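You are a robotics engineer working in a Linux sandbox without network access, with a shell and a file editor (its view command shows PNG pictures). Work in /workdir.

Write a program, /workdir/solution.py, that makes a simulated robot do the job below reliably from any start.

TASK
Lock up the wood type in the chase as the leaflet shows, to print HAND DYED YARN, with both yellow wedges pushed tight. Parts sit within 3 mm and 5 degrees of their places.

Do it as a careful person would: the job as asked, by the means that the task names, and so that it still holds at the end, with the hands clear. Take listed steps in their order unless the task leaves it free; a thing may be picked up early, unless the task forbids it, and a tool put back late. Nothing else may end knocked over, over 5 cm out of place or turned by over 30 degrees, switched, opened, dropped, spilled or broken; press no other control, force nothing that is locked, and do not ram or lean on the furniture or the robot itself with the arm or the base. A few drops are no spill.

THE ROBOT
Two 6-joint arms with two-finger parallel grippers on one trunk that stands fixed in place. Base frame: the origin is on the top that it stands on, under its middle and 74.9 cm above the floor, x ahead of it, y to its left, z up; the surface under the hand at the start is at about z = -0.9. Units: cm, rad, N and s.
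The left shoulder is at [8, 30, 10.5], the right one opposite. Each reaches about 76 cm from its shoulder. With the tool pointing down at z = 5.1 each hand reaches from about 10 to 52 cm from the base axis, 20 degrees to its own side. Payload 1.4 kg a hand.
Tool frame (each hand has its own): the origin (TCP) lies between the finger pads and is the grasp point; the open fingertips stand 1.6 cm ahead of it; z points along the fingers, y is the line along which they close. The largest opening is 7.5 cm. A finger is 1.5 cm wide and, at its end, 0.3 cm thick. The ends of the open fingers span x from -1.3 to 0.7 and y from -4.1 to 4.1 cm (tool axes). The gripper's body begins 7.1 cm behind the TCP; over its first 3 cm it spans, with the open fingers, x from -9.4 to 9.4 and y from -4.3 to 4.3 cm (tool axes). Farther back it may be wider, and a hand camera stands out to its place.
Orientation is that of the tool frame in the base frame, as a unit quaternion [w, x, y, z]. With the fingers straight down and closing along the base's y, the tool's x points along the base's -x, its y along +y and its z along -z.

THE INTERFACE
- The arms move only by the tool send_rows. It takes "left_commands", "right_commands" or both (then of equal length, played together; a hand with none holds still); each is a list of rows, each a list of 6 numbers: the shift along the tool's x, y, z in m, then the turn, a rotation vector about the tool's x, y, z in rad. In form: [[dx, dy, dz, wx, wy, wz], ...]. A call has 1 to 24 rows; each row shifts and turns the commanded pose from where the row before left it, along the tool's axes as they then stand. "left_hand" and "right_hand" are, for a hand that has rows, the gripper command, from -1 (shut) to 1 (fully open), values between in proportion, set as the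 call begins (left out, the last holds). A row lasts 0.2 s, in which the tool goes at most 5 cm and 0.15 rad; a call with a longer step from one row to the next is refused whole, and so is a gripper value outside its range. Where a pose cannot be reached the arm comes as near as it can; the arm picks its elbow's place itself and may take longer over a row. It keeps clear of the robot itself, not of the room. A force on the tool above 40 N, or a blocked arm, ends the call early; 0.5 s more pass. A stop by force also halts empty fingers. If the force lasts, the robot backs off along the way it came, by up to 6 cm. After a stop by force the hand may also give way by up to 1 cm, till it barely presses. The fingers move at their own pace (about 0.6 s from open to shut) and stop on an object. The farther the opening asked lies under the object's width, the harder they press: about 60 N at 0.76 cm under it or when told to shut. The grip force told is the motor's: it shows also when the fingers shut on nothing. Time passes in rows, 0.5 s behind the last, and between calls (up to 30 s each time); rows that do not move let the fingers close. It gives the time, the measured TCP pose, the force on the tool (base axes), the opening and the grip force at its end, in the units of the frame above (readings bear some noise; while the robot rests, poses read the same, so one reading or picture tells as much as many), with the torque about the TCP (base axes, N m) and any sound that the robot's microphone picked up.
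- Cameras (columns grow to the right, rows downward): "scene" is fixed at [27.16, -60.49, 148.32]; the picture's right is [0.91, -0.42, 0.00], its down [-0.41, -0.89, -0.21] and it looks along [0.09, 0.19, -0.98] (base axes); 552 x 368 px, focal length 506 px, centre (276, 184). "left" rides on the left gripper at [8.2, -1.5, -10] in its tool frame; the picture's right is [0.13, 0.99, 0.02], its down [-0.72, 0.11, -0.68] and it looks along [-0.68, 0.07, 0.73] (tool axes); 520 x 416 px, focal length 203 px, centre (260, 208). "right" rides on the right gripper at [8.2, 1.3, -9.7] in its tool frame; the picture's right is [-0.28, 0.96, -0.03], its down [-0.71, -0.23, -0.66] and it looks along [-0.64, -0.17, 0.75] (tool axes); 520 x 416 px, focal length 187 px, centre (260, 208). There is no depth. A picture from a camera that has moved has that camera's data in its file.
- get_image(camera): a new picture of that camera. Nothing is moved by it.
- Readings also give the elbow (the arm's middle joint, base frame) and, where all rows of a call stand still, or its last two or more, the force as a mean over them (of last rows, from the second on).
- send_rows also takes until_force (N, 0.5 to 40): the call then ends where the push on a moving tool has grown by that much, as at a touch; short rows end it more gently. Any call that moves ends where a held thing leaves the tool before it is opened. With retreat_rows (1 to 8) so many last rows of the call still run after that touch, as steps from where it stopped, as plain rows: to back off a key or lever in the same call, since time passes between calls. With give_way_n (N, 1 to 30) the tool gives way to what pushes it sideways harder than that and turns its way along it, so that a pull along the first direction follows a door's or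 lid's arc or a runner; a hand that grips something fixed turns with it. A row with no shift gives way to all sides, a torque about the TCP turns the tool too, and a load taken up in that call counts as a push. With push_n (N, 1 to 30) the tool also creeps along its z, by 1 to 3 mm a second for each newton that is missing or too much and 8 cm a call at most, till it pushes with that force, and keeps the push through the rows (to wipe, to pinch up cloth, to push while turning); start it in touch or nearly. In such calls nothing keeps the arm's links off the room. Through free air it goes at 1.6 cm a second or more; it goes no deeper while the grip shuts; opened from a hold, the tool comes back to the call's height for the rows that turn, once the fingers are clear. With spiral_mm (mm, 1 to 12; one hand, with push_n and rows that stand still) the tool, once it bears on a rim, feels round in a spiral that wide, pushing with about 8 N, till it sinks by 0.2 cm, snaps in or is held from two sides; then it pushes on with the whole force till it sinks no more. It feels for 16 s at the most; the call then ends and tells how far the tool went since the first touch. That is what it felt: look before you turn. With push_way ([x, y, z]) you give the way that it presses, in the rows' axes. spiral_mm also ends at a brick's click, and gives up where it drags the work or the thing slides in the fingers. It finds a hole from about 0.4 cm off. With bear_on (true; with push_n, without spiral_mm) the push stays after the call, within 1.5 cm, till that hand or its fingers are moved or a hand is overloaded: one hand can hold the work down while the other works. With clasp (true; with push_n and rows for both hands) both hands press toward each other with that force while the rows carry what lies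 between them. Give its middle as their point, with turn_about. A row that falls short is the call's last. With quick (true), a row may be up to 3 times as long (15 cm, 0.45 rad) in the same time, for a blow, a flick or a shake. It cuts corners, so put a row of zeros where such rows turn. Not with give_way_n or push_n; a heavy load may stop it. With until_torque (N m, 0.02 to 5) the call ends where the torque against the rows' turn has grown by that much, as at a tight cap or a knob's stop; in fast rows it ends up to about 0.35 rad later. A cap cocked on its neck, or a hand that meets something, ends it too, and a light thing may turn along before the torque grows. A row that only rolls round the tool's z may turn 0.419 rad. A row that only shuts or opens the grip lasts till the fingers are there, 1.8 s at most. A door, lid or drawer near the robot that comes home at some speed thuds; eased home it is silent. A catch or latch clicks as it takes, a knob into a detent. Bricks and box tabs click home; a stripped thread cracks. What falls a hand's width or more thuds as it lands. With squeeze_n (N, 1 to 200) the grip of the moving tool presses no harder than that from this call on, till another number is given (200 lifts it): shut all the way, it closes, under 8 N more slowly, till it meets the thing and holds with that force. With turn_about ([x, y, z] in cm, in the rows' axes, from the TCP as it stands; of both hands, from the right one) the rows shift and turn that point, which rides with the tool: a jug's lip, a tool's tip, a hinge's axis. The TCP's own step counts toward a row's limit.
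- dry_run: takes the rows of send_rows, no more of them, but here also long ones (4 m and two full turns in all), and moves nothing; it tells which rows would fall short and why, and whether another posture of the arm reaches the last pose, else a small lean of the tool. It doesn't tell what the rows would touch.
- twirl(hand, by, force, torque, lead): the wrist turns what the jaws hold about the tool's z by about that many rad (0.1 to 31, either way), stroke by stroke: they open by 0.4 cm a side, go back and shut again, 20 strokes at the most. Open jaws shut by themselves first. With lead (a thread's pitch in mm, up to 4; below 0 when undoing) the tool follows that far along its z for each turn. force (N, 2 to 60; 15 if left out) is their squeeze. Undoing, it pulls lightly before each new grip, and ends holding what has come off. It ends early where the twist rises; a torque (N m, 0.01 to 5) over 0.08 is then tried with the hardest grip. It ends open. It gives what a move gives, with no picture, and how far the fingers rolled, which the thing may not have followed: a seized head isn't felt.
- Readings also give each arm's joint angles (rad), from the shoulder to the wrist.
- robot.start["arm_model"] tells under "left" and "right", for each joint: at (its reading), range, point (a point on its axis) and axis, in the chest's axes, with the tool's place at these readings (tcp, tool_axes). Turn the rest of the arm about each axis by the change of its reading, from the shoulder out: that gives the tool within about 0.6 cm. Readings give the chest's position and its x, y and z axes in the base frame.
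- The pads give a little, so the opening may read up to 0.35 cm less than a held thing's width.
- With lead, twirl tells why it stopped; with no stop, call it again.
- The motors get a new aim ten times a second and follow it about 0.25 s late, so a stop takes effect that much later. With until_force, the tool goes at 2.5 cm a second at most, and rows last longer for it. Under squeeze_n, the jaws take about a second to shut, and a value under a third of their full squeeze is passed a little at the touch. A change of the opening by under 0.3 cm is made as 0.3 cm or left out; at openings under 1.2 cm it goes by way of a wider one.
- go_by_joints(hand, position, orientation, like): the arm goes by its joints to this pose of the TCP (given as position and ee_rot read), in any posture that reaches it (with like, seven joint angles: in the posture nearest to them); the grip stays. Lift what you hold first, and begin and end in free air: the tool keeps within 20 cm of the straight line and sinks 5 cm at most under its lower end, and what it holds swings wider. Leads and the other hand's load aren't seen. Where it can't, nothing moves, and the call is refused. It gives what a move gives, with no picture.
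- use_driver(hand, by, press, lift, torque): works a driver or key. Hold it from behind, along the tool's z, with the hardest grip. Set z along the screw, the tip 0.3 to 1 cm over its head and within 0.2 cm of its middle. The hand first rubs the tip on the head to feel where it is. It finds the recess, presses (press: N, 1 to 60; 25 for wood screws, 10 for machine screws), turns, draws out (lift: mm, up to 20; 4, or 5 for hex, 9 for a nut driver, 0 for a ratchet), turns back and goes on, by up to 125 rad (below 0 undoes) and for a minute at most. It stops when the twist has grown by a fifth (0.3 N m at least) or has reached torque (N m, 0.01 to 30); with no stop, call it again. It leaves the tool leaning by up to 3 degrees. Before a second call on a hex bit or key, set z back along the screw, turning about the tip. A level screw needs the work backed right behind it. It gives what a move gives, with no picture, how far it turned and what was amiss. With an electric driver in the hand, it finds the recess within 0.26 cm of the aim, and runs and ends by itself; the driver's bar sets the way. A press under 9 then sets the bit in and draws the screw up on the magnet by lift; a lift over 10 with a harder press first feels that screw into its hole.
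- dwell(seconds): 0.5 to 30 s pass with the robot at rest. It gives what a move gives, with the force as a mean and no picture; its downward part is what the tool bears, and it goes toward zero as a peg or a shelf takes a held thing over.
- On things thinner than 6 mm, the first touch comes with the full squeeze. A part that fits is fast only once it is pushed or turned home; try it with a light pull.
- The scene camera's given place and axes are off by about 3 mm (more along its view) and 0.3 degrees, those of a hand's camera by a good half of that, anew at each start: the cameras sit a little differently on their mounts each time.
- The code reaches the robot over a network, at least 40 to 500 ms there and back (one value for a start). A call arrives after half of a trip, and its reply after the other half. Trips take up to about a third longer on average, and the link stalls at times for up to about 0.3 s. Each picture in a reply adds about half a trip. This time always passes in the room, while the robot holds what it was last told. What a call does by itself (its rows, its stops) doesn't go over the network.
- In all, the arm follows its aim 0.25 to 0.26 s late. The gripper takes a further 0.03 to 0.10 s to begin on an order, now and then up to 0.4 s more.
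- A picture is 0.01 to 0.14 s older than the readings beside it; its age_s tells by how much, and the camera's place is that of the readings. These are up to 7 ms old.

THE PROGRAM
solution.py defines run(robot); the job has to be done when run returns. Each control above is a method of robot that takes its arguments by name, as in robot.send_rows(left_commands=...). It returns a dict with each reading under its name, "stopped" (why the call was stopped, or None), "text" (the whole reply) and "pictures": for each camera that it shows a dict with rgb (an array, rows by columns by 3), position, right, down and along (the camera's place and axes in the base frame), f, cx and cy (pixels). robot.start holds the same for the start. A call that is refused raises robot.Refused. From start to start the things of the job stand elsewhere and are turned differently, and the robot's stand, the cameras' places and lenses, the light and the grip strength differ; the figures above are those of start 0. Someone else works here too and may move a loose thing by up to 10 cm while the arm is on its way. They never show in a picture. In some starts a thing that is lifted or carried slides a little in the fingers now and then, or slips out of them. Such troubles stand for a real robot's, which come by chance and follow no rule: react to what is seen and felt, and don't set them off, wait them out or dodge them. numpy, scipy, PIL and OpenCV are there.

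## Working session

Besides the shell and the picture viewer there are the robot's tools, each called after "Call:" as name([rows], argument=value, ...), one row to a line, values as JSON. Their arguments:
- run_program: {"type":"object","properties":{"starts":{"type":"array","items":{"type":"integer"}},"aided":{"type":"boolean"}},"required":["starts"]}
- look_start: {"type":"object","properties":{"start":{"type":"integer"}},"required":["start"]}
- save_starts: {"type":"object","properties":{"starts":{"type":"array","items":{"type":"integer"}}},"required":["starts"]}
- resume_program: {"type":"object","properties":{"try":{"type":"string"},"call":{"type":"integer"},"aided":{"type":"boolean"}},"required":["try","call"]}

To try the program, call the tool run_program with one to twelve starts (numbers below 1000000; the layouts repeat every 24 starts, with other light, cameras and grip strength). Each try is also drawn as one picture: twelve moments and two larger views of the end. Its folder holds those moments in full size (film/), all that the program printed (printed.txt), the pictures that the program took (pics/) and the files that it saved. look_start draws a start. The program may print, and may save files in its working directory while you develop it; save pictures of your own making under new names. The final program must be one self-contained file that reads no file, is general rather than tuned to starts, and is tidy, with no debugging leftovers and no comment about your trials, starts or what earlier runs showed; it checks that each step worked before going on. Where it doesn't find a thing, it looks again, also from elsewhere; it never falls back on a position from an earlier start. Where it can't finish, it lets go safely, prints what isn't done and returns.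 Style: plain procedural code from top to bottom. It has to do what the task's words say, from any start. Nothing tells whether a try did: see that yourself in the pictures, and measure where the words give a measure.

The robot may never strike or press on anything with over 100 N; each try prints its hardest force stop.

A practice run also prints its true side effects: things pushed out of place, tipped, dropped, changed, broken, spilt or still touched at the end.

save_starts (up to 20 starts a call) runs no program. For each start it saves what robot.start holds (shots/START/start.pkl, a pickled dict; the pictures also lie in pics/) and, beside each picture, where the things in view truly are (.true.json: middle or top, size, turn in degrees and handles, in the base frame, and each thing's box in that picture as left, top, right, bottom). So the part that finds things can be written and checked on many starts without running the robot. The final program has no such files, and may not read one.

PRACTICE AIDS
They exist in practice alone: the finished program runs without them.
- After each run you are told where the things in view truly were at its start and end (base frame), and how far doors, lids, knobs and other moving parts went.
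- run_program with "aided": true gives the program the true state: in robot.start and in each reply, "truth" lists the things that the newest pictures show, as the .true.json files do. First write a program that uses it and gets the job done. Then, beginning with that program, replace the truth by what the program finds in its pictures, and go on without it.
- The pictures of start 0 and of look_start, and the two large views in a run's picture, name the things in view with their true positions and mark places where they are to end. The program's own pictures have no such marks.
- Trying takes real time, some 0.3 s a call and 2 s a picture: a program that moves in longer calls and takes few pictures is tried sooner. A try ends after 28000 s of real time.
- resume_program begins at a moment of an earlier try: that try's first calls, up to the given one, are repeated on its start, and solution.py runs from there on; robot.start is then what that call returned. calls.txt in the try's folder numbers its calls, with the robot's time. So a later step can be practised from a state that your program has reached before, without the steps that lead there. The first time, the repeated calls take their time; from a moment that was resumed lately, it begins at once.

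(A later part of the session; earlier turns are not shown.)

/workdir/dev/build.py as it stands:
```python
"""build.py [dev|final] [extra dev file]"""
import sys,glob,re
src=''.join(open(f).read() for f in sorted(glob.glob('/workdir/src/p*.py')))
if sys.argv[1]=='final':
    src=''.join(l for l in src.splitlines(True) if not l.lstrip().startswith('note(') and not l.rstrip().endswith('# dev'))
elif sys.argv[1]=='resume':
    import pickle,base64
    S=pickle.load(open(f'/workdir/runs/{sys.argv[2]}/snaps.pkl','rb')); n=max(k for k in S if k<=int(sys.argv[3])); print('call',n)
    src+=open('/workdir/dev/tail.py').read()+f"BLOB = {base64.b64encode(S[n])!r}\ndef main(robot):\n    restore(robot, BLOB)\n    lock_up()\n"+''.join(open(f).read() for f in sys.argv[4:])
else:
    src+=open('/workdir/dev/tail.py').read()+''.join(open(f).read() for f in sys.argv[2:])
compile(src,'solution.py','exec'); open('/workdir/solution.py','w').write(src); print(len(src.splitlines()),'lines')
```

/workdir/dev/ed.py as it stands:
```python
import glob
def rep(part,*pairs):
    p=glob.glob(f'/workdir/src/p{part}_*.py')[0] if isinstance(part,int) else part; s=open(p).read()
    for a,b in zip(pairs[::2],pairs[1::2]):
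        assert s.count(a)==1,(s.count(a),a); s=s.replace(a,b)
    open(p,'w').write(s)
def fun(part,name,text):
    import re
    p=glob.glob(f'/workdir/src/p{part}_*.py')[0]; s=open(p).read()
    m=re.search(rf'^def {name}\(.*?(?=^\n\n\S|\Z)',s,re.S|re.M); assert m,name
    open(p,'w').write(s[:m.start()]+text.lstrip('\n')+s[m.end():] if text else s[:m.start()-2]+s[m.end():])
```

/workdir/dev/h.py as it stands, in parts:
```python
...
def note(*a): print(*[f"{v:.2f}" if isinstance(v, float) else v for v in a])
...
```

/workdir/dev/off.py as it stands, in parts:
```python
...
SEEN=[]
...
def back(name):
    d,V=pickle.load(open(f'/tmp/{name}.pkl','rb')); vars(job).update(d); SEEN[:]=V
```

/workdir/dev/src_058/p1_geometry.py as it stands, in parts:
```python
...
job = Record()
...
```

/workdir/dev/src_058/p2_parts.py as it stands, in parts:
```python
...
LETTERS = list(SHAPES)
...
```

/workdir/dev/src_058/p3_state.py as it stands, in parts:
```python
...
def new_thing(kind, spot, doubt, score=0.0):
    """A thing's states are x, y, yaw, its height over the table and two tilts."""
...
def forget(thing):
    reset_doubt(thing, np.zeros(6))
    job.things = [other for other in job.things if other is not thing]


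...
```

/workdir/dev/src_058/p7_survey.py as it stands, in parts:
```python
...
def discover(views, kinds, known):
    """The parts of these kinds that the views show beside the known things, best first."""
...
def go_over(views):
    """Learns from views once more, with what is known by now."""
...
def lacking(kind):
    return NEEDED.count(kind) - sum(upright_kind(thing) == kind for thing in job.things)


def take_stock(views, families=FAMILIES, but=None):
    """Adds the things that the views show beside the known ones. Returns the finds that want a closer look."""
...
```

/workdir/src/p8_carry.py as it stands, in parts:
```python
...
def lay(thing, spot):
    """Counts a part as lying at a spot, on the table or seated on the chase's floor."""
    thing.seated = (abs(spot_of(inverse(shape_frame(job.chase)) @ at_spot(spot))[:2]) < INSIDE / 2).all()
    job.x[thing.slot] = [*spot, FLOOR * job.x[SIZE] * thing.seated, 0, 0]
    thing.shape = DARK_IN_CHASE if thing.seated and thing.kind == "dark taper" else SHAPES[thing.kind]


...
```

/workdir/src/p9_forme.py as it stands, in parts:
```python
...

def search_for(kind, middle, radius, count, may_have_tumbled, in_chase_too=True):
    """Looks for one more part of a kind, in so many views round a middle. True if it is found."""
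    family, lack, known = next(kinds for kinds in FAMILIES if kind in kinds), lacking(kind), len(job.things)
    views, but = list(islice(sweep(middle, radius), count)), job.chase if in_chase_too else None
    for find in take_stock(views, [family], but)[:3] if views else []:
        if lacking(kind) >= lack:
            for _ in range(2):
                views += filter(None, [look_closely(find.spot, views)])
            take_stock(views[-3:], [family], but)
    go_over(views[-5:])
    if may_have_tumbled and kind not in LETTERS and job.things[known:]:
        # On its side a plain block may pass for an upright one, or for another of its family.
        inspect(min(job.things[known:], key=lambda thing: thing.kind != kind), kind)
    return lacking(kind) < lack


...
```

```bash
cd /workdir && cat src/p8_carry.py
```

```text
# ---------------------------------------------------------------- planning how to carry a part

HOVER = 4.5


def in_chase(spot):
    """The frame on the chase's floor for a spot given in the chase, at nominal size."""
    size = job.x[SIZE]
    return thing_frame(job.chase) @ shift(0, 0, FLOOR * size) @ at_spot(np.multiply(spot, [size, size, 1]))


def forme():
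    """The chase and what lies in it."""
    return [job.chase] + [thing for thing in job.things if thing.seated]


def grip_widths(thing, holds):
    """How wide a part is between the fingers. A hold is the tool's frame in the part's."""
    outline = thing.shape.outline * job.x[SIZE]
    across = np.interp(holds[..., 0, 3] - 0.3, outline[:2, 0], (outline[:1:-1] - outline[:2])[:, 1])
    return np.where(abs(holds[..., 0, 1]) > 0.7, np.ptp(outline[:, 0]), across)


def ways_to_hold(thing):
    """The holds for a part and how awkward each is."""
    outline = thing.shape.outline * job.x[SIZE]
    stick = thing.kind in FAMILIES[1]
    yaw, along, tilt, lean = lattice(np.arange(0, 6, np.pi if stick else np.pi / 2),
                                     spread(4, 1) * 0.22 * outline.max() if stick else [-0.6, -0.2, 0, 0.6],
                                     np.arange(-4, 7) * 0.12, [0, 0.1, -0.1, 0.22, -0.22, 0.36, -0.36, 0.5, -0.5]).T
    spine = (outline[:2] + outline[:1:-1]) / 2
    axis = at_spot([*spine.mean(0), np.arctan2(*(spine[1] - spine[0])[::-1])])
    holds = axis @ spin(2, yaw) @ shift(along) @ spin(0, lean) @ DOWN @ spin(1, -tilt) @ shift(0, 0, -0.9)
    tips = 0.85 if thing.kind == "wedge" else 0.9 * job.x[SIZE] if "taper" in thing.kind else 0.6
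    holds[:, 2, 3] += (tips + 0.65 * np.cos(tilt) * np.cos(lean) + 0.45 * abs(np.sin(tilt))
                       + abs(np.sin(lean)) * (grip_widths(thing, holds) / 2 + 0.4))
    costs = 3 * tilt ** 2 + 8 * abs(lean) + (0.06 if stick else 0.8) * along ** 2
    deep = (holds[:, 2, 3] + 1.5 * holds[:, 2, 2] + abs(np.sin(lean)) * grip_widths(thing, holds) / 2
            < thing.shape.top * job.x[SIZE] - 0.2)
    return holds[deep], costs[deep]


def strain(arm, thing, tools, gaps):
    """How awkward it is to bring the open fingers down round a part to each tool frame; infinite if impossible."""
    q = joints_for(arm, tools)
    costs = np.full(len(q), np.inf)
    gaps = np.round(np.broadcast_to(gaps, len(q)) * 5) / 5
    for gap in np.unique(gaps[slack(q) > 0.03]):
        chosen = (slack(q) > 0.03) & (gaps == gap)
        above = reachable(arm, shift(0, 0, HOVER) @ tools[chosen])
        room = np.minimum(clearance(arm, q[chosen], gap, [thing]), clearance(arm, np.nan_to_num(above), gap, [thing]))
        costs[chosen] = np.interp(np.where(slack(above) > 0, room, -1),
                                  [-0.05, 0.1, 0.3, 0.55], [12, 6, 1.5, 0], np.inf)
    return costs + np.interp(slack(q), [0.03, 0.1, 0.25], [2, 0.5, 0])


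def tried_before(tools):
    """An extra cost for tool frames like those at which something has gone wrong."""
    return sum(2 * np.exp(-abs((tools - failed) * [1, 1, 1, 0.3]).sum((1, 2)) / 2) for failed in job.failed)


def landing(step, thing, holds):
    """For each hold, the frames by which the part goes down near its place, with room for the fingers."""
    none = np.zeros(len(holds))
    if thing.kind == "wedge":
        wall = np.sign(wrap(step.spot[2], np.pi / 2))
        back = spin(2, none - wall * HALF_TAPER) @ shift(-6.2, -0.5 * wall) @ spin(2, wall * HALF_TAPER)
        moves = [shift(0, 0, 0.4) @ back, shift(0, 0, -0.15) @ back]
    elif "taper" in thing.kind:
        away = 1 if thing.kind == "dark taper" else -1
        corner = shift(*thing.shape.outline[0 if away > 0 else 3] * job.x[SIZE])
        swung = corner @ spin(2, away * 1.05 / (holds[:, 0, 3] - corner[0, 3])) @ inverse(corner)
        moves = [shift(x, away * y, z) @ swung for x, y, z in
                 ((1.6, 0.6, 1.65), (1.6, -0.1, 1.65), (1.6, 0.05, 0.25), (-0.1, 0.1, 0.15), (0, 0.1, -0.15))]
    else:
        crosswise = abs(holds[:, 0, 1]) > 0.7
        # A tilted hand's camera is low, and shows less well where the part sits between the fingers.
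        margin = 1.4 if step.kind == "strip" else 0.55 + np.maximum(-holds[:, 2, 0], 0)
        moves = [shift(np.where(crosswise, 1.3, free), -np.where(crosswise, free, 1.3), z)
                 for free, z in ((margin, 0.4), (-0.25, 0.15), (-0.15, -0.15))]
    return in_chase(step.spot) @ np.stack(moves, 1)


def ways_round(thing, holds):
    """The holds, and for a part that is the same both ways round, those with the part turned."""
    return spin(2, np.arange(0, 6, thing.shape.period))[:, None] @ holds


def placing_strain(arm, step, thing, holds):
    frames = landing(step, thing, holds)
    rest = frames[:, 2 if "taper" in thing.kind else 0]
    rest[:, 2, 3] = in_chase(step.spot)[2, 3]
    costs = strain(arm, thing, rest @ holds, grip_widths(thing, holds) + release_room(thing))
    suited = abs(holds[:, 2, 1]) < 0.17
    if thing.kind == "wedge":
        suited &= abs(holds[:, 0, 1]) > 0.7
    if thing.kind in FAMILIES[1]:
        suited &= abs(holds[:, 0, 3] - 0.8 * ("taper" in thing.kind)) < (2.6 if "taper" in thing.kind else 3.6)
    return np.where(suited, costs, np.inf)


def release_room(thing):
    return 0.5 if "taper" in thing.kind else 0.8


def free_frames(thing):
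    """Frames on the bare table, among the other things, at which a part can be put down, and their costs."""
    size = job.x[SIZE]
    corners = cv2.convexHull(np.float32(job.ground))
    spots = job.chance.uniform([*np.min(job.ground, 0), -np.pi], [*np.max(job.ground, 0), np.pi], (5000, 3))
    spots = spots[[cv2.pointPolygonTest(corners, spot[:2], True) > length(thing.shape.outline).max() - 2
                   for spot in spots]]
    frames = shift(0, 0, job.x[LEVEL]) @ at_spot(spots)
    rim = np.c_[thing.shape.edges[::3, :2] * size, np.full(len(thing.shape.edges[::3]), 1.6)]
    frames = frames[room_around(apply(frames, rim), 0, [thing]).min(1) > 1.55]
    aside = abs(spot_of(inverse(shape_frame(job.chase)) @ frames)[:, :2]) - OUTSIDE / 2
    frames = frames[aside.max(1) > 0][:350]
    detour = cdist(frames[:, :2, 3], [thing_frame(thing)[:2, 3], thing_frame(job.chase)[:2, 3]]).sum(1)
    return frames, 0.03 * detour + 3 * sum(length(frames[:, :2, 3] - failed[:2, 3]) < 6 for failed in job.failed)


def best_of_each_way(holds, costs):
    """The cheapest hold for each way that the hand can face."""
    facing = np.round(np.arctan2(holds[:, 1, 1], holds[:, 0, 1]) / (np.pi / 2)) % 4
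    best = [np.where(facing == way, costs, np.inf).argmin() for way in np.unique(facing[np.isfinite(costs)])]
    return [(holds[i], costs[i]) for i in best]


def onward_costs(step, thing, frames):
    """What it would cost to get a part into its place from each of the frames."""
    holds, awkward = ways_to_hold(thing)
    holds, awkward = holds[awkward < 1.2], awkward[awkward < 1.2]
    onward = 12 + 0.3 * length(frames[:, :2, 3] - job.x[job.chase.slot[:2]])
    for arm in job.arms:
        for hold, cost in best_of_each_way(holds, awkward + placing_strain(arm, step, thing, holds)):
            for turned in ways_round(thing, hold)[:, 0]:
                onward = np.minimum(onward, cost + strain(arm, thing, frames @ turned, grip_widths(thing, hold) + 1.5))
    return onward


def plan_pick(step, thing):
    """The cost, arm and hold for taking a part to its place, or first to where it is easier to take, and how
    awkward its easiest grip is."""
    holds, awkward = ways_to_hold(thing)
    picks, plans = [], []
    for arm in job.arms:
        costs = awkward + strain(arm, thing, thing_frame(thing) @ holds, grip_widths(thing, holds) + 1.5)
        costs += 2 * tried_before(thing_frame(thing) @ holds)
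        picks += [(arm, hold, cost) for hold, cost in best_of_each_way(holds, costs) if cost < 9]
        fair = np.flatnonzero(costs < 9)
        for turned in ways_round(thing, holds[fair]) if len(fair) else []:
            total = (costs[fair] + 0.7 * awkward[fair] + placing_strain(arm, step, thing, turned)
                     + 0.3 * (not arm.at_work))
            plans.append((total.min(), arm, holds[fair[total.argmin()]]))
    if all(cost > 4.5 for cost, _, _ in plans):
        frames, costs = free_frames(thing)
        costs = costs + onward_costs(step, thing, frames)
        for arm, hold, cost in picks:
            total = cost + 2 + costs + strain(arm, thing, frames @ hold, grip_widths(thing, hold) + 1.5)
            plans.append((total.min(initial=np.inf), arm, hold))
    easiest = min((cost for _, _, cost in picks), default=np.inf)
    return *min(plans, key=lambda plan: plan[0], default=(np.inf, None, None)), easiest


# ---------------------------------------------------------------- taking up and setting down

def hold_of(thing):
    return inverse(thing_frame(thing)) @ tool_frame(thing.holder)


def planning_hold(thing):
    """The hold of a held part, raised if the fingers seem to reach nearly to its foot, which cannot be helped."""
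    tips = apply(hold_of(thing), SHUT_BALLS[:, :3] + np.sign(SHUT_BALLS[:, :3]) * [0, thing.holder.gap / 2 + 0.75, 0])
    return shift(0, 0, max(0.4 - (tips[:, 2] - SHUT_BALLS[:, 3]).min(), 0)) @ hold_of(thing)


def rise(arm, height):
    glide(arm, shift(0, 0, height) @ tool_frame(arm), 1.0, within=np.inf)


def descend(arm, tool, within=None, short=0.45):
    """Goes down to a tool frame; something is amiss if the tool stops more than short above it."""
    left = glide(arm, tool, 0.7 if within else 0.4, within)
    note("descend", left)
    if left[2] < -short:
        job.failed.append(tool)
        raise Trouble("something is in the way down")


def take_up(arm, thing, hold):
    width, planned = grip_widths(thing, hold), thing_frame(thing) @ hold
    gaps = np.minimum(width + np.array([3, 2.2, 1.5]), 7.4)
    costs = strain(arm, thing, np.array([planned] * 3), gaps + [0.8, 0.6, 0]) + [0, 0.2, 0.6]
    travel(arm, reachable(arm, shift(0, 0, HOVER) @ planned), gaps[costs.argmin()])
    for height in (2.2, 0):
        view = look(arm)
        if height and thing.seen < job.looks - 1:
            job.failed.append(planned)
            thing.misses = 9
            raise Trouble(f"the {thing.kind} is not where it was")
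        if height and thing.kind in LETTERS and not thing.certain and contradicts(read_letter(thing, [view]), thing):
            read_again(thing)
            raise Trouble(f"the {thing.kind} looks like another letter")
        if height and thing.kind in FAMILIES[1] and not job.x[thing.slot[3]]:
            follow_lengthwise(view, thing)
        tool = thing_frame(thing) @ hold
        if length((tool - planned)[:3, 3]) > 1.2 or length((tool - planned)[:3, 1]) > 0.2:
            raise Trouble(f"the {thing.kind} has moved")
        descend(arm, shift(0, 0, height) @ tool, 0.2)
    send(arm, [arm.aim] * 5, 0, squeeze_n=35)
    note("grip", thing.kind, float(width), arm.gap)
    lean, height = abs(hold[2, 1]), thing.shape.top * job.x[SIZE]
    on_other_face = upright_kind(thing) == "strip" and lean < 0.25 and -0.26 < arm.gap - height < 0.1 + lean
    if not (on_other_face or -0.55 < arm.gap - width < 0.35 + 2 * lean):
        job.failed.append(planned)
        thing.empty_grips += arm.gap < 0.4
        set_gap(arm, max(arm.gap, width) + 1)
        loosen(thing, 0.7, 0.2)
        raise Trouble(f"the fingers have missed the {thing.kind}")
    reached = inverse(thing_frame(thing)) @ tool_frame(arm)
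    closing = unit(hold[:3, 1] * [1, 1, 0])
    settled = hold @ spin(1, np.arcsin(hold[:3, 0] @ reached[:3, 2]))
    settled[:3, 3] = reached[:3, 3] - closing * (closing @ (reached - hold)[:3, 3])
    arm.held, thing.holder, thing.grip = thing, arm, inverse(settled)
    if on_other_face:
        thing.kind, thing.grip = STRIP_ON_SIDE if thing.kind == "strip" else "strip", thing.grip @ spin(2, np.pi / 2)
        thing.shape = SHAPES[thing.kind]
    job.x[thing.slot] = 0
    reset_doubt(thing, np.zeros(6))
    rise(arm, HOVER)


def lay(thing, spot):
    """Counts a part as lying at a spot, on the table or seated on the chase's floor."""
    thing.seated = (abs(spot_of(inverse(shape_frame(job.chase)) @ at_spot(spot))[:2]) < INSIDE / 2).all()
    job.x[thing.slot] = [*spot, FLOOR * job.x[SIZE] * thing.seated, 0, 0]
    thing.shape = DARK_IN_CHASE if thing.seated and thing.kind == "dark taper" else SHAPES[thing.kind]


def let_go(thing):
    lay(thing, spot_of(thing_frame(thing)))
    reset_doubt(thing, [0.3, 0.3, 0.3 / length(thing.shape.outline).max(), 0, 0, 0])
    thing.holder.held = thing.holder = None


def set_down(thing, way_down, in_place):
    """Sets a held part down, by its place or on the table. way_down gives the part's frames for a hold."""
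    arm = thing.holder

    def tools(height=None):
        frames = way_down(hold_of(thing))
        if height is not None:
            frames[:, 2, 3] = frames[-1, 2, 3] + height
        return frames @ hold_of(thing)

    travel(arm, reachable(arm, tools(HOVER)[0]))
    clarity = 0
    for _ in range(2):
        clarity = max(clarity, check_hold(look(arm), thing))
        descend(arm, tools(2.9)[0], 0.15)
    if in_place and clarity < 0.29 and thing.poor_holds < 2:
        thing.poor_holds += 1
        raise Trouble(f"the {thing.kind} sits badly in the fingers")
    if in_place and max(other.seen for other in forme()) < job.looks - 2:
        job.chase.misses = 9
        raise Trouble("the chase does not show")
    first, *rest = tools()
    descend(arm, first, 0.2 if in_place else None, 0.45 if in_place else 1.6)
    for tool in rest:
        descend(arm, tool, None, 0.75 if in_place else 2.2)
    send(arm, [arm.q] * 2)
    turned = thing_frame(thing)[2, 2] < 0.8
    set_gap(arm, max(arm.gap, grip_widths(thing, hold_of(thing)))
            + (release_room(thing) if in_place else 0.6 if turned else 1.5))
    let_go(thing)
    if turned:
        glide(arm, shift(*(-2.5 * tool_frame(arm)[:2, 2]), 0.4) @ tool_frame(arm), 0.5)
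    rise(arm, HOVER)


def deliver(step, thing):
    """Sets a held part down by its place if this hold allows it, or else where a better hold can be had."""
    arm = thing.holder
    holds = ways_round(thing, planning_hold(thing))[:, 0]
    direct = placing_strain(arm, step, thing, holds) + (np.inf if step.landings > 1 else 0)
    note("deliver", direct)
    if direct.min() > 4:
        frames, costs = free_frames(thing)
        costs = costs + onward_costs(step, thing, frames) + strain(arm, thing, frames @ holds[0], arm.gap + 1.5)
        if costs.min(initial=np.inf) + 2 * step.fetches - 2 < direct.min():
            note("relay", spot_of(frames[costs.argmin()]), costs.min())
            set_down(thing, lambda _: shift(0, 0, [0.5, -0.15]) @ frames[costs.argmin()], False)
            return
    if np.isinf(direct.min()):
        raise Trouble(f"there is nowhere to put the {thing.kind} down")
    step.landings += 1
    turn = spin(2, np.pi * direct.argmin())
    set_down(thing, lambda hold: landing(step, thing, turn @ hold[None])[0] @ turn, True)


SHUT_CORNERS = np.vstack([lattice([-0.45, 0.7], [-0.28, 0.28], [1.55]), lattice([-3.1, 0.7], [-0.9, 0.9], [-1.7])])


def easy_ground():
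    """The points on the table at which an arm can work at ease."""
    reach, bearing = lattice(np.arange(23, 60, 1.5), spread(2.3, 0.035)).T
    points = []
    for arm in job.arms:
        tools = (shift(*arm.base[:2, 3], job.x[LEVEL] + 3) @ spin(2, bearing) @ shift(reach)
                 @ spin(1, np.interp(reach, [42, 60], [0, -0.7])) @ DOWN)
        q = np.nan_to_num(joints_for(arm, tools))
        room = np.min([distance_to(planes, tools[:, :3, 3]) for planes in job.fixtures], 0)
        points.append(tools[(room > 8) & (slack(q) > 0) & (clearance(arm, q, 5, job.things) > 0.6), :2, 3])
    return KDTree(np.vstack(points))


def remoteness(points):
    """How far points on the table are from the easy ground."""
    return np.maximum(job.easy.query(points[:, :2])[0] - 1, 0)


def hook_costs(arm, thing, choices):
    """For each choice of how to hook the shut fingers over a part's top edge: the cost, tool frame and move."""
    around, beyond, slant, far, yaw, lean, roll = choices.T
    frame, top, rows = thing_frame(thing), thing.shape.top * job.x[SIZE], np.arange(len(choices))
    outline, side, share = footprint(thing.kind, spot_of(frame)), around.astype(int), around % 1
    edges, inward = (np.roll(outline, -1, 0) - outline)[side], np.arctan2(*-outward(outline)[side].T[::-1])
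    hooks = shift(*(outline[side] + edges * share[:, None]).T, frame[2, 3] + top) @ spin(2, inward)
    out, ways, walls = (frame - arm.base)[:2, 3], spin(2, inward + slant)[:, :3, 0], prism(outline, 0, 1)[:4]
    tools = spin(2, np.arctan2(out[1], out[0]) + yaw - inward) @ spin(1, -lean) @ spin(2, roll) @ DOWN
    corners = apply(tools, SHUT_CORNERS)
    inside = corners[..., :1] - corners[rows, corners[..., 2].argmin(1), None, :1] - beyond[:, None, None]
    tip, other = lattice(range(4), range(8)).astype(int).T
    rises = (corners[:, other] - corners[:, tip]) / np.maximum(inside[:, other] - inside[:, tip], 1e-3)
    crossings = corners[:, tip] - rises * inside[:, tip]
    lowest = rows, np.where((inside[:, tip] < 0) & (inside[:, other] > 0), crossings, 99)[..., 2].argmin(1)
    tools, slope, moves = hooks @ shift(*-crossings[lowest].T) @ tools, rises[lowest][:, 2], ways * far[:, None]
    stance = (-(hooks[:, :, 3] @ walls.T - 0.01) / np.maximum(ways @ walls[:, :3].T, 1e-6)).min(1) / top
    # If the fingers slide along the edge, the part goes nearly square to it.
    slides = spin(2, inward + np.clip(slant, -0.15, 0.15))[:, :3, 0] * (far * np.cos(slant))[:, None]
    gain = remoteness(frame[None, :3, 3]) - np.maximum(*(remoteness(frame[:3, 3] + gone) for gone in (moves, slides)))
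    costs = (np.interp(stance, [0.6, 1, 1.3], [6, 1, 0], np.inf) + np.interp(beyond, [0.3, 0.9], [2, 0])
             + np.interp(length(edges) * (0.5 - abs(share - 0.5)), [0.3, 0.6, 1.2], [4, 1, 0], np.inf)
             + np.interp(slope * np.cos(slant), [0.1, 0.25, 0.4], [5, 1, 0], np.inf) + tried_before(tools)
             + np.interp(slope, [0.55, 1], [0, 4], None, np.inf) + np.interp(gain, [-6, 0, 2, 6], [20, 6, 2.5, 0]))
    q = joints_for(arm, tools)
    upper_arm = apply(links(arm, np.nan_to_num(q))[0], LINK_BALLS[0][:, :3])
    costs += 10 * np.maximum(LINK_BALLS[0][:, 3] - distance_to(job.fixtures[0], upper_arm), 0).max(1)
    return np.where(slack(q) > 0.03, costs, np.inf), tools, moves


def plan_drag(thing):
    """For a part that is hard to grip where it lies: the cost, the arm, the frame of its fingers hooked over
    the part, and the move that makes the part easier to take."""
    low, high = np.array([[0, 0.3, -1.1, 2, -1.1, 0, -2.4], [3.999, 1.2, 1.1, 6, 1.1, 1.3, 2.4]])
    rim = apply(thing_frame(thing), load_balls(thing)[:, :3]) + [0, 0, 0.8]
    plans = []
    for arm in job.arms:
        choices = job.chance.uniform(low, high, (30000, 7))
        for stray in (0.12, 0.06, 0.03, 0):
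            costs, tools, moves = hook_costs(arm, thing, choices)
            fair = np.argsort(costs)[:1500]
            costs, tools, moves = costs[fair], tools[fair], moves[fair]
            room = room_around(rim + np.linspace(moves / 4, moves, 4)[:, :, None], 0.4, [thing]).min(2)
            costs += (np.interp(room.min(0), [-1, 0, 0.8], [12, 1.5, 0]) + np.interp(room[-1], [0, 2], [1.5, 0])
                      + strain(arm, thing, tools, 0) + strain(arm, thing, shift(*moves.T) @ tools, 0))
            plans.append((costs.min(), arm, tools[costs.argmin()], moves[costs.argmin()]))
            best = choices[fair[np.argsort(costs)[:40]]]
            choices = np.clip(job.chance.normal(np.tile(best, (100, 1)), stray * (high - low)), low, high)
        note("drag plan", arm.name, costs.min(), best[0]) if np.isfinite(costs.min()) else 0
    return min(plans, key=lambda plan: plan[0])


def drag(arm, tool, move, thing):
    """Draws a part over the table by its top edge."""
    hooked = inverse(thing_frame(thing)) @ tool
    travel(arm, reachable(arm, shift(0, 0, 3) @ tool), 0)
    for height in (1.5, 0.5):
        look(arm)
        if thing.seen < job.looks - 2:
            thing.misses = 9
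            raise Trouble(f"the {thing.kind} does not show")
        if length((thing_frame(thing) @ hooked - tool)[:3, 3]) > 1.5:
            raise Trouble(f"the {thing.kind} has moved")
        tool = thing_frame(thing) @ hooked
        descend(arm, shift(0, 0, height) @ tool, 0.2, np.inf)
    job.failed.append(tool)
    glide(arm, tool, 0.3, force=(0, 0, -1.5))
    lever = complex(*(apply(tool, TIP)[0, :2] - job.x[thing.slot[:2]]))
    loosen(thing, 1.5, 0.3)
    glide(arm, shift(*move) @ tool, 0.5, force=(0, 0, -1.5))
    note("dragged")
    pull = 0.85 * complex(*move[:2])
    turn = (lever.conjugate() * pull).imag / (abs(lever) ** 2 + 20)
    pull += lever * (1 - np.exp(1j * turn))
    job.x[thing.slot[:3]] += pull.real, pull.imag, turn
    rise(arm, HOVER)
    check_on(arm, thing)
```

```bash
cd /workdir && cat src/p5_track.py && cat dev/o2.py
```

```text
# ---------------------------------------------------------------- following known things

def sharpness(view, frame):
    """Pixels per cm on a level face at the frame's origin, in the direction in which they are fewest."""
    eye = (inverse(frame) @ camera_frame(view))[:3, 3] - [0, 0, 2]
    return view.f * eye[2] / (eye @ eye)


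def edges_in_view(view, shape, frame, thing=None):
    """A shape's edge points in its own frame, and which of them exist and are not hidden by other things."""
    edges, eye = shape.edges, (inverse(frame) @ camera_frame(view))[:2, 3]
    heights = np.where(((eye - edges[:, :2]) * edges[:, 2:4]).sum(1) > 0, edges[:, 4], edges[:, 5])
    points = np.c_[edges[:, :2], np.nan_to_num(heights)]
    free = first_hits(all_solids(thing), apply(frame, points), camera_frame(view)[:3, 3]) == 1
    return points, ~np.isnan(heights) & free


def measure_edges(view, thing, frame, reach):
    """Seeks each edge of a thing across its direction: the points, where they show, the normals and the weights."""
    points, shown = edges_in_view(view, thing.shape, frame, thing)
    points, edges = points[shown], thing.shape.edges[shown]
    if len(points) < 5:
        return None
    to_camera, normals = inverse(camera_frame(view)) @ frame, np.c_[edges[:, 2:4], np.zeros(len(edges))]
    uv = pixels(view, to_camera, points)
    along = pixels(view, to_camera, points + np.cross([0, 0, 1], normals) * (0.25 - 0.17 * abs(edges[:, 6:7]))) - uv
    across = unit(along)[:, ::-1] * [1, -1]
    grain = ((pixels(view, to_camera, points + 0.01 * normals) - uv) * across).sum(1) * 100
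    across, grain = across * np.sign(grain)[:, None], abs(grain)
    steps = spread(13, 0.5)
    cuts = np.mean([sample(view.image, (uv + k * along)[:, None] + across[:, None] * steps[:, None])
                    for k in (-1, -0.5, 0, 0.5, 1)], 0)
    change = np.gradient(np.exp(0.5 * cuts[..., :3]), axis=1)
    slope = np.where(edges[:, 6:7] > 0, change @ BRIGHTNESS, np.sqrt(abs((change @ CONTRAST * change).sum(-1))))
    near = steps / np.clip(reach * grain, 1.5, 12)[:, None]
    peak = (slope >= np.roll(slope, 1, 1)) & (slope > np.roll(slope, -1, 1)) & (abs(near) <= 1) & (slope > 0.003)
    rows, best = np.arange(len(uv)), (peak * slope * np.exp(-near ** 2)).argmax(1)
    before, at, after = (slope[rows, (best + k) % len(steps)] for k in (-1, 0, 1))
    offset = steps[best] + 0.25 * (before - after) / np.minimum(before - 2 * at + after, -1e-9)
    good = peak[rows, best] & (grain > 2) & ((cuts[..., 3] > 0.99) | (abs(near) > 1.3)).all(1)
    if good.sum() < 8:
        return None
    weights = min(1, (12 if thing.kind == "chase" else 7) / good.sum()) / (0.3 + (grain * edges[:, 7]) ** 2)
    return points[good], (uv + across * offset[:, None])[good], across[good], weights[good]


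def trial_states():
    """The states that are in doubt, and the estimate followed by a small change of each of them."""
    open_ = np.flatnonzero(np.diag(job.cov) > 0)
    return open_, np.vstack([job.x, job.x + 1e-5 * np.eye(len(job.x))[open_]])


def least_score(thing):
    if thing.kind in LETTERS:
        return np.clip(0.75 * thing.trust, 0.33, 0.4)
    return 0.4 if thing.kind == "chase" else 0.33


def follow(view, thing, open_, trials):
    """The frame in which a known thing shows in a view, or None."""
    frame = shape_frame(thing)
    grain = sharpness(view, frame)
    if grain < (2.5 if thing.kind == "chase" else 3.2):
        return None
    points, shown = edges_in_view(view, thing.shape, frame, thing)
    to_camera = inverse(camera_frame(view, trials)) @ shape_frame(thing, trials)
    if (shown * sample(view.image, pixels(view, to_camera[0], points))[:, 3]).mean() < 0.1:
        return None
    eye = inverse(to_camera[0])[:3, 3]
    rays = apply(inverse(to_camera[0]), to_camera[:, :3, 3]) - eye
    drift = (eye - rays * eye[2] / rays[:, 2:])[1:, :2] / 1e-5
    doubt = np.sqrt(np.trace(drift.T @ job.cov[np.ix_(open_, open_)] @ drift))
    turn_doubt = np.sqrt(job.cov[thing.slot[2], thing.slot[2]]) + 0.015 * doubt
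    distance, angle = min(0.3 + 2 * doubt, 4), min(0.03 + 2 * turn_doubt, 0.6)
    flat = flatten(view, frame, thing.shape.top, abs(thing.shape.outline).max(0) + distance + 5)
    for extra in (0, 1):
        spot, score, share = best_match(flat, thing.shape,
                                        spots_around(thing.shape, 0, distance + extra, angle + 0.2 * extra), shown)
        if score > least_score(thing) + 0.1 * extra or share < 0.6:
            break
    else:
        thing.misses += grain > 5 and share > 0.75
        return None
    if (score < least_score(thing) + 0.2 * extra * (share < 0.6)
            or share < min(0.6, (0.15 if thing.kind == "chase" else 0.35) + 0.4 * doubt)):
        return None
    if (thing.seated and thing.kind in GLOW
            and mean_colour(view, to_camera[0] @ at_spot(spot), thing.shape.face) @ GLOW[thing.kind] < -0.15):
        return None
    if length(spot[:2]) > 1 and any(other.kind == thing.kind and other is not thing and not other.holder and
                                    length((thing_frame(other)
                                            - frame @ at_spot(spot))[:2, 3]) < 1.2 for other in job.things):
        return None
    if length(spot[:2]) > 0.3 + 3 * doubt or abs(spot[2]) > 0.07 + 3 * turn_doubt:
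        if share < 0.7 or grain < 5 or score < 0.55 or thing.seated and thing.kind == "dark taper":
            thing.misses += grain > 5 and share > 0.75
            return None
        loosen(thing, length(spot[:2]), abs(spot[2]))
    thing.score, thing.misses, thing.seen = score, 0, job.looks
    return frame @ at_spot(spot)


def correct(view, matches):
    """The filter's update from things with the frames in which they show."""
    open_, trials = trial_states()
    prior, cov = job.x[open_], job.cov[np.ix_(open_, open_)]
    from_room = inverse(camera_frame(view, trials))
    varied = [from_room @ shape_frame(thing, trials) for thing, _ in matches]
    gain = cov
    for round_, reach in enumerate((0.3, 0.25, 0.2)):
        sets, slopes = [], []
        for (thing, frame), to_camera in zip(matches, varied):
            wide = 1 + (thing.kind == "chase") * (2 - round_) * 25 * np.sqrt(cov[SIZE, SIZE])
            found = measure_edges(view, thing, shape_frame(thing) if round_ else frame, reach * wide)
            if found:
                across = (pixels(view, to_camera, found[0]) * found[2]).sum(-1)
                slopes.append((across[1:] - across[0]).T / 1e-5)
                sets.append((thing, *found))
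        if not sets:
            break
        slopes, weights = np.vstack(slopes), np.concatenate([found[4] for found in sets])
        for step in range(4):
            from_room = inverse(camera_frame(view))
            misfit = np.concatenate([((pixels(view, from_room @ shape_frame(thing), points) - uv) * across).sum(1)
                                     for thing, points, uv, across, _ in sets])
            usual = 1e3 if round_ == step == 0 else max(1, 2 * np.median(abs(misfit)))
            weighed = slopes.T * weights / (1 + (misfit / usual) ** 2)
            gain = np.linalg.solve(np.eye(len(cov)) + cov @ (weighed @ slopes), cov)
            job.x[open_] = prior + gain @ (weighed @ (slopes @ (job.x[open_] - prior) - misfit))
        view.misfit = np.median(abs(misfit))  # dev
    job.cov[np.ix_(open_, open_)] = (gain + gain.T) / 2


def take_in(view):
    """Finds the known things in a view and learns from them."""
    job.looks += 1
    for thing in job.things:
        loosen(thing, 0.012, 0.012 / length(thing.shape.outline).max())
    for letters in (True, False):
        open_, trials = trial_states()
        matches = [(thing, follow(view, thing, open_, trials)) for thing in job.things
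                   if (thing.kind in LETTERS) == letters and not thing.holder]
        correct(view, [(thing, frame) for thing, frame in matches if frame is not None])
    view.frame = camera_frame(view)


def look(arm):
    view = new_view(job.robot.get_image(camera=arm.name)["pictures"][arm.name], arm)
    take_in(view)
    return view


def follow_lengthwise(view, thing):
    """Follows a stick that has gone along its length, in which case its long edges still show where they were."""
    frame = shape_frame(thing)
    flat = flatten(view, frame, thing.shape.top, [22, 8])
    _, unmoved, _ = best_match(flat, thing.shape, spots_around(thing.shape, 0, 0.66, 0.05))
    spot, score, share = best_match(flat, thing.shape,
                                    lattice(spread(10.5, 0.3), spread(0.66, 0.33), spread(0.1, 0.05)))
    if score > max(unmoved + 0.15, 0.55) and share > 0.7:
        note("lengthwise", spot, score, unmoved)
        job.x[thing.slot[:3]] = spot_of(frame @ at_spot(spot))
        loosen(thing, 0.3, 0.03)


def check_hold(view, thing):
    """Sees whether a held part has slid down in the fingers. Returns how clearly it shows there."""
    tool, frame = tool_frame(thing.holder), thing_frame(thing)
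    drop, along, swing = lattice(np.arange(-0.5, 1.8, 0.07), spread(0.3, 0.1), spread(0.24, 0.03)).T
    pivot = tool @ shift(*TIP[0])
    frames = pivot @ spin(1, swing) @ inverse(pivot) @ shift(*np.outer(tool[:2, 0], along), -drop) @ frame
    agree, count = wire_scores(view, wire_field(view, 0.8), thing.shape.wires, frames @ scaled(job.x[SIZE]))
    scores = agree / (count + 2) - 0.08 * np.tanh(abs(drop) / 0.3) - 0.3 * abs(along) - 0.4 * abs(swing)
    held = apply(inverse(frames) @ tool, TIP)[:, 0, 2] < thing.shape.top * job.x[SIZE] + 0.4
    slid = drop[np.where(held, scores, -9).argmax()]
    note("slid", slid, scores.max(), scores[abs(drop) < 0.15].max())
    if abs(slid) > 0.35:
        thing.grip = inverse(tool) @ shift(0, 0, -slid) @ frame
    return scores.max()


def note_joints(arm, q):
    """Takes new joint readings; the errors that belong to one posture fade with the way gone."""
    keep = np.exp(-(length(q - arm.q) / 0.8) ** 0.7)
    job.x[arm.wobble] *= keep
    job.cov[arm.wobble] *= keep
    job.cov[:, arm.wobble] *= keep
    job.cov[arm.wobble, arm.wobble] += (1 - keep ** 2) * WOBBLE ** 2
    arm.q = q


FINGER_LINES = np.array([[[0.62, 0.24, 1.46], [0.6, 0.68, -0.9]], [[0.62, 0, 1.46], [0.6, 0, -0.9]],
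                         [[-0.55, 0, 1.49], [-2.5, 0, -1]], [[0.62, 0, 1.46], [-0.55, 0, 1.49]],
                         [[0.62, 0, 1.46], [0.62, 0.24, 1.46]]])


def sight_fingers(arm, views):
    """Learns how a hand's camera sits on its bracket from where the fingertips show."""
    offsets = lattice(*[spread(0.5, 0.06)] * 3)
    scores = -0.25 * length(offsets) ** 2
    for view in views:
        lines = np.vstack([(FINGER_LINES + [0, view.gap / 2, 0]) * [1, side, 1] for side in (1, -1)])
        points = lines[:, :1] + (lines[:, 1:] - lines[:, :1]) * np.linspace(0.15, 0.85, 6)[:, None]
        uv = pixels(view, inverse(arm.mount), (points + offsets[:, None, None]).reshape(-1, 3)).reshape(-1, 10, 6, 2)
        doubled = -(unit(uv[0, :, -1] - uv[0, :, 0]) @ [1, 1j]) ** 2
        field = sample(edge_field(view.image), uv).mean(2)
        agree = field[..., 2] * doubled.real + field[..., 3] * doubled.imag
        scores += agree @ np.tile([1, 0.3, 1, 0.6, 0.6], 2) / 7 / len(views)
    open_, trials = trial_states()
    tip = np.array([[0, 0, 1.0]])
    shows = (apply(arm.mount @ inverse(arm.mount @ nudged(trials[:, arm.bracket])), tip) - tip)[:, 0]
    slopes, cov = (shows[1:] - shows[0]).T / 1e-5, job.cov[np.ix_(open_, open_)]
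    gain = cov @ slopes.T @ np.linalg.inv(slopes @ cov @ slopes.T + np.diag([0.06, 0.04, 0.08]) ** 2)
    job.x[open_] += gain @ (offsets[scores.argmax()] - shows[0])
    job.cov[np.ix_(open_, open_)] -= gain @ slopes @ cov
exec(open('/workdir/dev/off.py').read())
def terms(views,kind,spot,tag='a'):
    shape=SHAPES[kind]; flats=close_ups(views,table_frame()@at_spot(np.array(spot)/[job.x[SIZE],job.x[SIZE],1]),shape); T=[]
    ring = np.c_[shape.edges[:, :2] + 2 * shape.edges[:, 2:4], np.ones(len(shape.edges))]
    for flat in flats:
        found,score,share=best_match(flat,shape,spots_around(shape,0,.66,.05),edges_in_view(flat.view,shape,flat.frame)[1])
        tc=inverse(flat.view.frame)@flat.frame@at_spot(found); c,a=mean_colour(flat.view,tc,shape.face),mean_colour(flat.view,tc,ring)
        print(flat.view.k,'w %.2f score %.2f share %.2f second %.2f tint %.2f'%(flat.weight,score,share,second_opinion(flat,kind,found,score),tint_misfit(kind,c,a)),found,c,a)
        T.append(np.hstack([rgbof(flat),np.clip(np.dstack([flat.field[...,2:],flat.field[...,2]])*127+128,0,255).astype(np.uint8)]))
    f=identify(flats,next(k for k in FAMILIES if kind in k)); print('odd',oddness(kind,np.array(spot)),[(o.kind,o.spot,round(o.score,2),round(o.weight,1)) for o in [f]+f.others[:4]])
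    cv2.imwrite(f'/workdir/v/{tag}.png',cv2.resize(np.vstack(T),None,fx=3,fy=3,interpolation=cv2.INTER_CUBIC)[...,::-1])
if __name__=='__main__':
    back('060_start108'); terms(SEEN,'strip',[68.9,33.85,.85]); terms(SEEN,'strip',[64.98,19.85,.72],'b')
```

```bash
cd /workdir && cat > /tmp/e1.py <<'EOF'
exec(open('dev/ed.py').read())
rep('src/p9_forme.py',
'''def search_for(kind, middle, radius, count, may_have_tumbled, in_chase_too=True):
    """Looks for one more part of a kind, in so many views round a middle. True if it is found."""
''',
'''def faint_finds(views, kind):
    """The finds on the table that pass for a part which has to be there, though it shows poorly, as in glare."""
    finds = discover(views, LETTERS if kind in LETTERS else [kind], job.things)
    return [find for find in finds if find.kind == kind and find.score > 0.3 and find.weight > 1 and find.lead > 0.05]


def search_for(kind, middle, radius, count, may_have_tumbled, in_chase_too=True, faint_too=False):
    """Looks for one more part of a kind, in so many views round a middle. True if it is found."""
''',
'''            take_stock(views[-3:], [family], but)
    go_over(views[-5:])
''',
'''            take_stock(views[-3:], [family], but)
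    for find in faint_finds(views, kind)[:1] if faint_too and views and lacking(kind) >= lack else []:
        note("faint", kind, find.spot, find.score)
        lay(new_thing(kind, find.spot, 0.3, find.score), find.spot)
    go_over(views[-5:])
''')
EOF
python /tmp/e1.py && python dev/build.py dev && cat dev/h.py | head -20 && grep -n "search_for" src/*.py
cat > /tmp/t1.py <<'EOF'
exec(open('/workdir/dev/off.py').read())
back('100b')
for t in job.things:
    if t.kind=='Y' and not t.seated: forget(t)
for a,b in((731,806),(810,876)):
    V=[v for v in SEEN if a<=v.k<=b]
    print(a,b,len(V),[(f.kind,f.spot.round(1),round(f.score,2),round(f.weight,1),round(f.lead,2)) for f in discover(V,LETTERS,job.things)[:5]])
    print('  faint',[(f.kind,f.spot.round(1),round(f.score,2)) for f in faint_finds(V,'Y')])
EOF
timeout 500 python /tmp/t1.py
```

```text
2815 lines
import os; os.environ['OMP_NUM_THREADS']='1'; os.environ['OPENBLAS_NUM_THREADS']='1'
import glob,pickle,time,sys,json
sys.path.insert(0,'/workdir/dev')
from u import grid,truth
for _f in sorted(glob.glob('/workdir/src/p*.py')): exec(compile(open(_f).read(),_f,'exec'))
np.set_printoptions(precision=2,suppress=True,linewidth=170)
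def kind_of(t): return t['name'][7].upper() if 'letter' in t['name'] else dict(i='chase',f='strip',d='dark taper',r='red taper',w='wedge').get(t['name'][0],t['name'])
YAW0={'dark taper':180}
def true_things(layout,L=()):
    T={}
    for t in [t for l in L for t in l['r'].get('truth',[])]+[t for s in range(layout%24,60,24) for c in('scene','left','right') for t in json.load(open(f'/workdir/shots/{s}/pics/000_{c}.true.json'))['things']]:
        if not any(k[0]==t['name'] and np.hypot(k[1]-t['centre'][0],k[2]-t['centre'][1])<.5 for k in T): T[(t['name'],*t['centre'][:2])]=t
    T=[t for t in T.values() if 'leaflet' not in t['name']]; c=[t for t in T if 'chase' in t['name']][0]; s=sum(c['size'][:2])/42.38
    z=np.mean([[t['foot_top_z'][0],t['foot_top_z'][1]-SHAPES[kind_of(t)].top*s,t['centre'][2]-SHAPES[kind_of(t)].top*s/2] for t in T])
    return [(kind_of(t),np.r_[t['centre'][:2],np.radians(t['yaw']+YAW0.get(kind_of(t),0))]) for t in T],s,z
def fake(start):
    job.x=np.zeros(0); job.cov=np.zeros((0,0)); job.things=[]; new_states([-.4,1],[.6,.05])
    job.arms=[new_arm('left',1,start),new_arm('right',-1,start)]; job.scene_bracket=new_errors([.3,.3,.005,.5,.005,.005]); job.fixtures=np.zeros((0,6,4)); job.looks=0
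RUNS=[('008_start24',24),('008_start5',5),('008_start17',17),('005_start13',13),('004_start3',3)]
def rgbof(flat): return np.clip((np.exp(flat.image[...,:3])-.12)*255*flat.image[...,3:],0,255).astype(np.uint8)
src/p8z_fallen.py:180:        if not (stray and find_fallen(kind, middle, stray) or search_for(kind, middle, 15, 5, stray > 0)):
src/p9_forme.py:247:def search_for(kind, middle, radius, count, may_have_tumbled, in_chase_too=True, faint_too=False):
src/p9_forme.py:303:            search_for(step.kind, job.middle, 55, 24, step.fetches > 0, in_chase_too=step.fetches > 0)
731 806 29 [('Y', array([-11.5,  -1. ,  -2.3]), np.float64(0.42), np.float64(2.1), np.float64(0.21)), ('D', array([52.8, 21.8,  0.7]), np.float64(0.21), np.float64(0.1), np.float64(0.04)), ('O of size 0.92', array([  9.3, -55.1,  -0.8]), np.float64(0.21), np.float64(0.8), np.float64(0.01)), ('Y', array([49.6, 36.3, -0.6]), np.float64(0.15), np.float64(0.9), np.float64(0.02)), ('H', array([25.3, 39.3,  2.1]), np.float64(0.12), np.float64(0.1), np.float64(0.01))]
  faint [('Y', array([-11.5,  -1. ,  -2.3]), np.float64(0.42))]
810 876 26 [('Y', array([-11.5,  -0.8,  -2.3]), np.float64(0.39), np.float64(3.5), np.float64(0.16)), ('D', array([25.2, 38.4, -2.6]), np.float64(0.22), np.float64(0.1), np.float64(0.01)), ('N', array([13. , 15.5, -2.4]), np.float64(0.21), np.float64(2.8), np.float64(0.02)), ('Y', array([ 16.1, -60.4,  -1.6]), np.float64(0.17), np.float64(1.2), np.float64(0.01)), ('D', array([ 18.6, -60.2,   2.3]), np.float64(0.16), np.float64(2.1), np.float64(0.02))]
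  faint [('Y', array([-11.5,  -0.8,  -2.3]), np.float64(0.39))]
```

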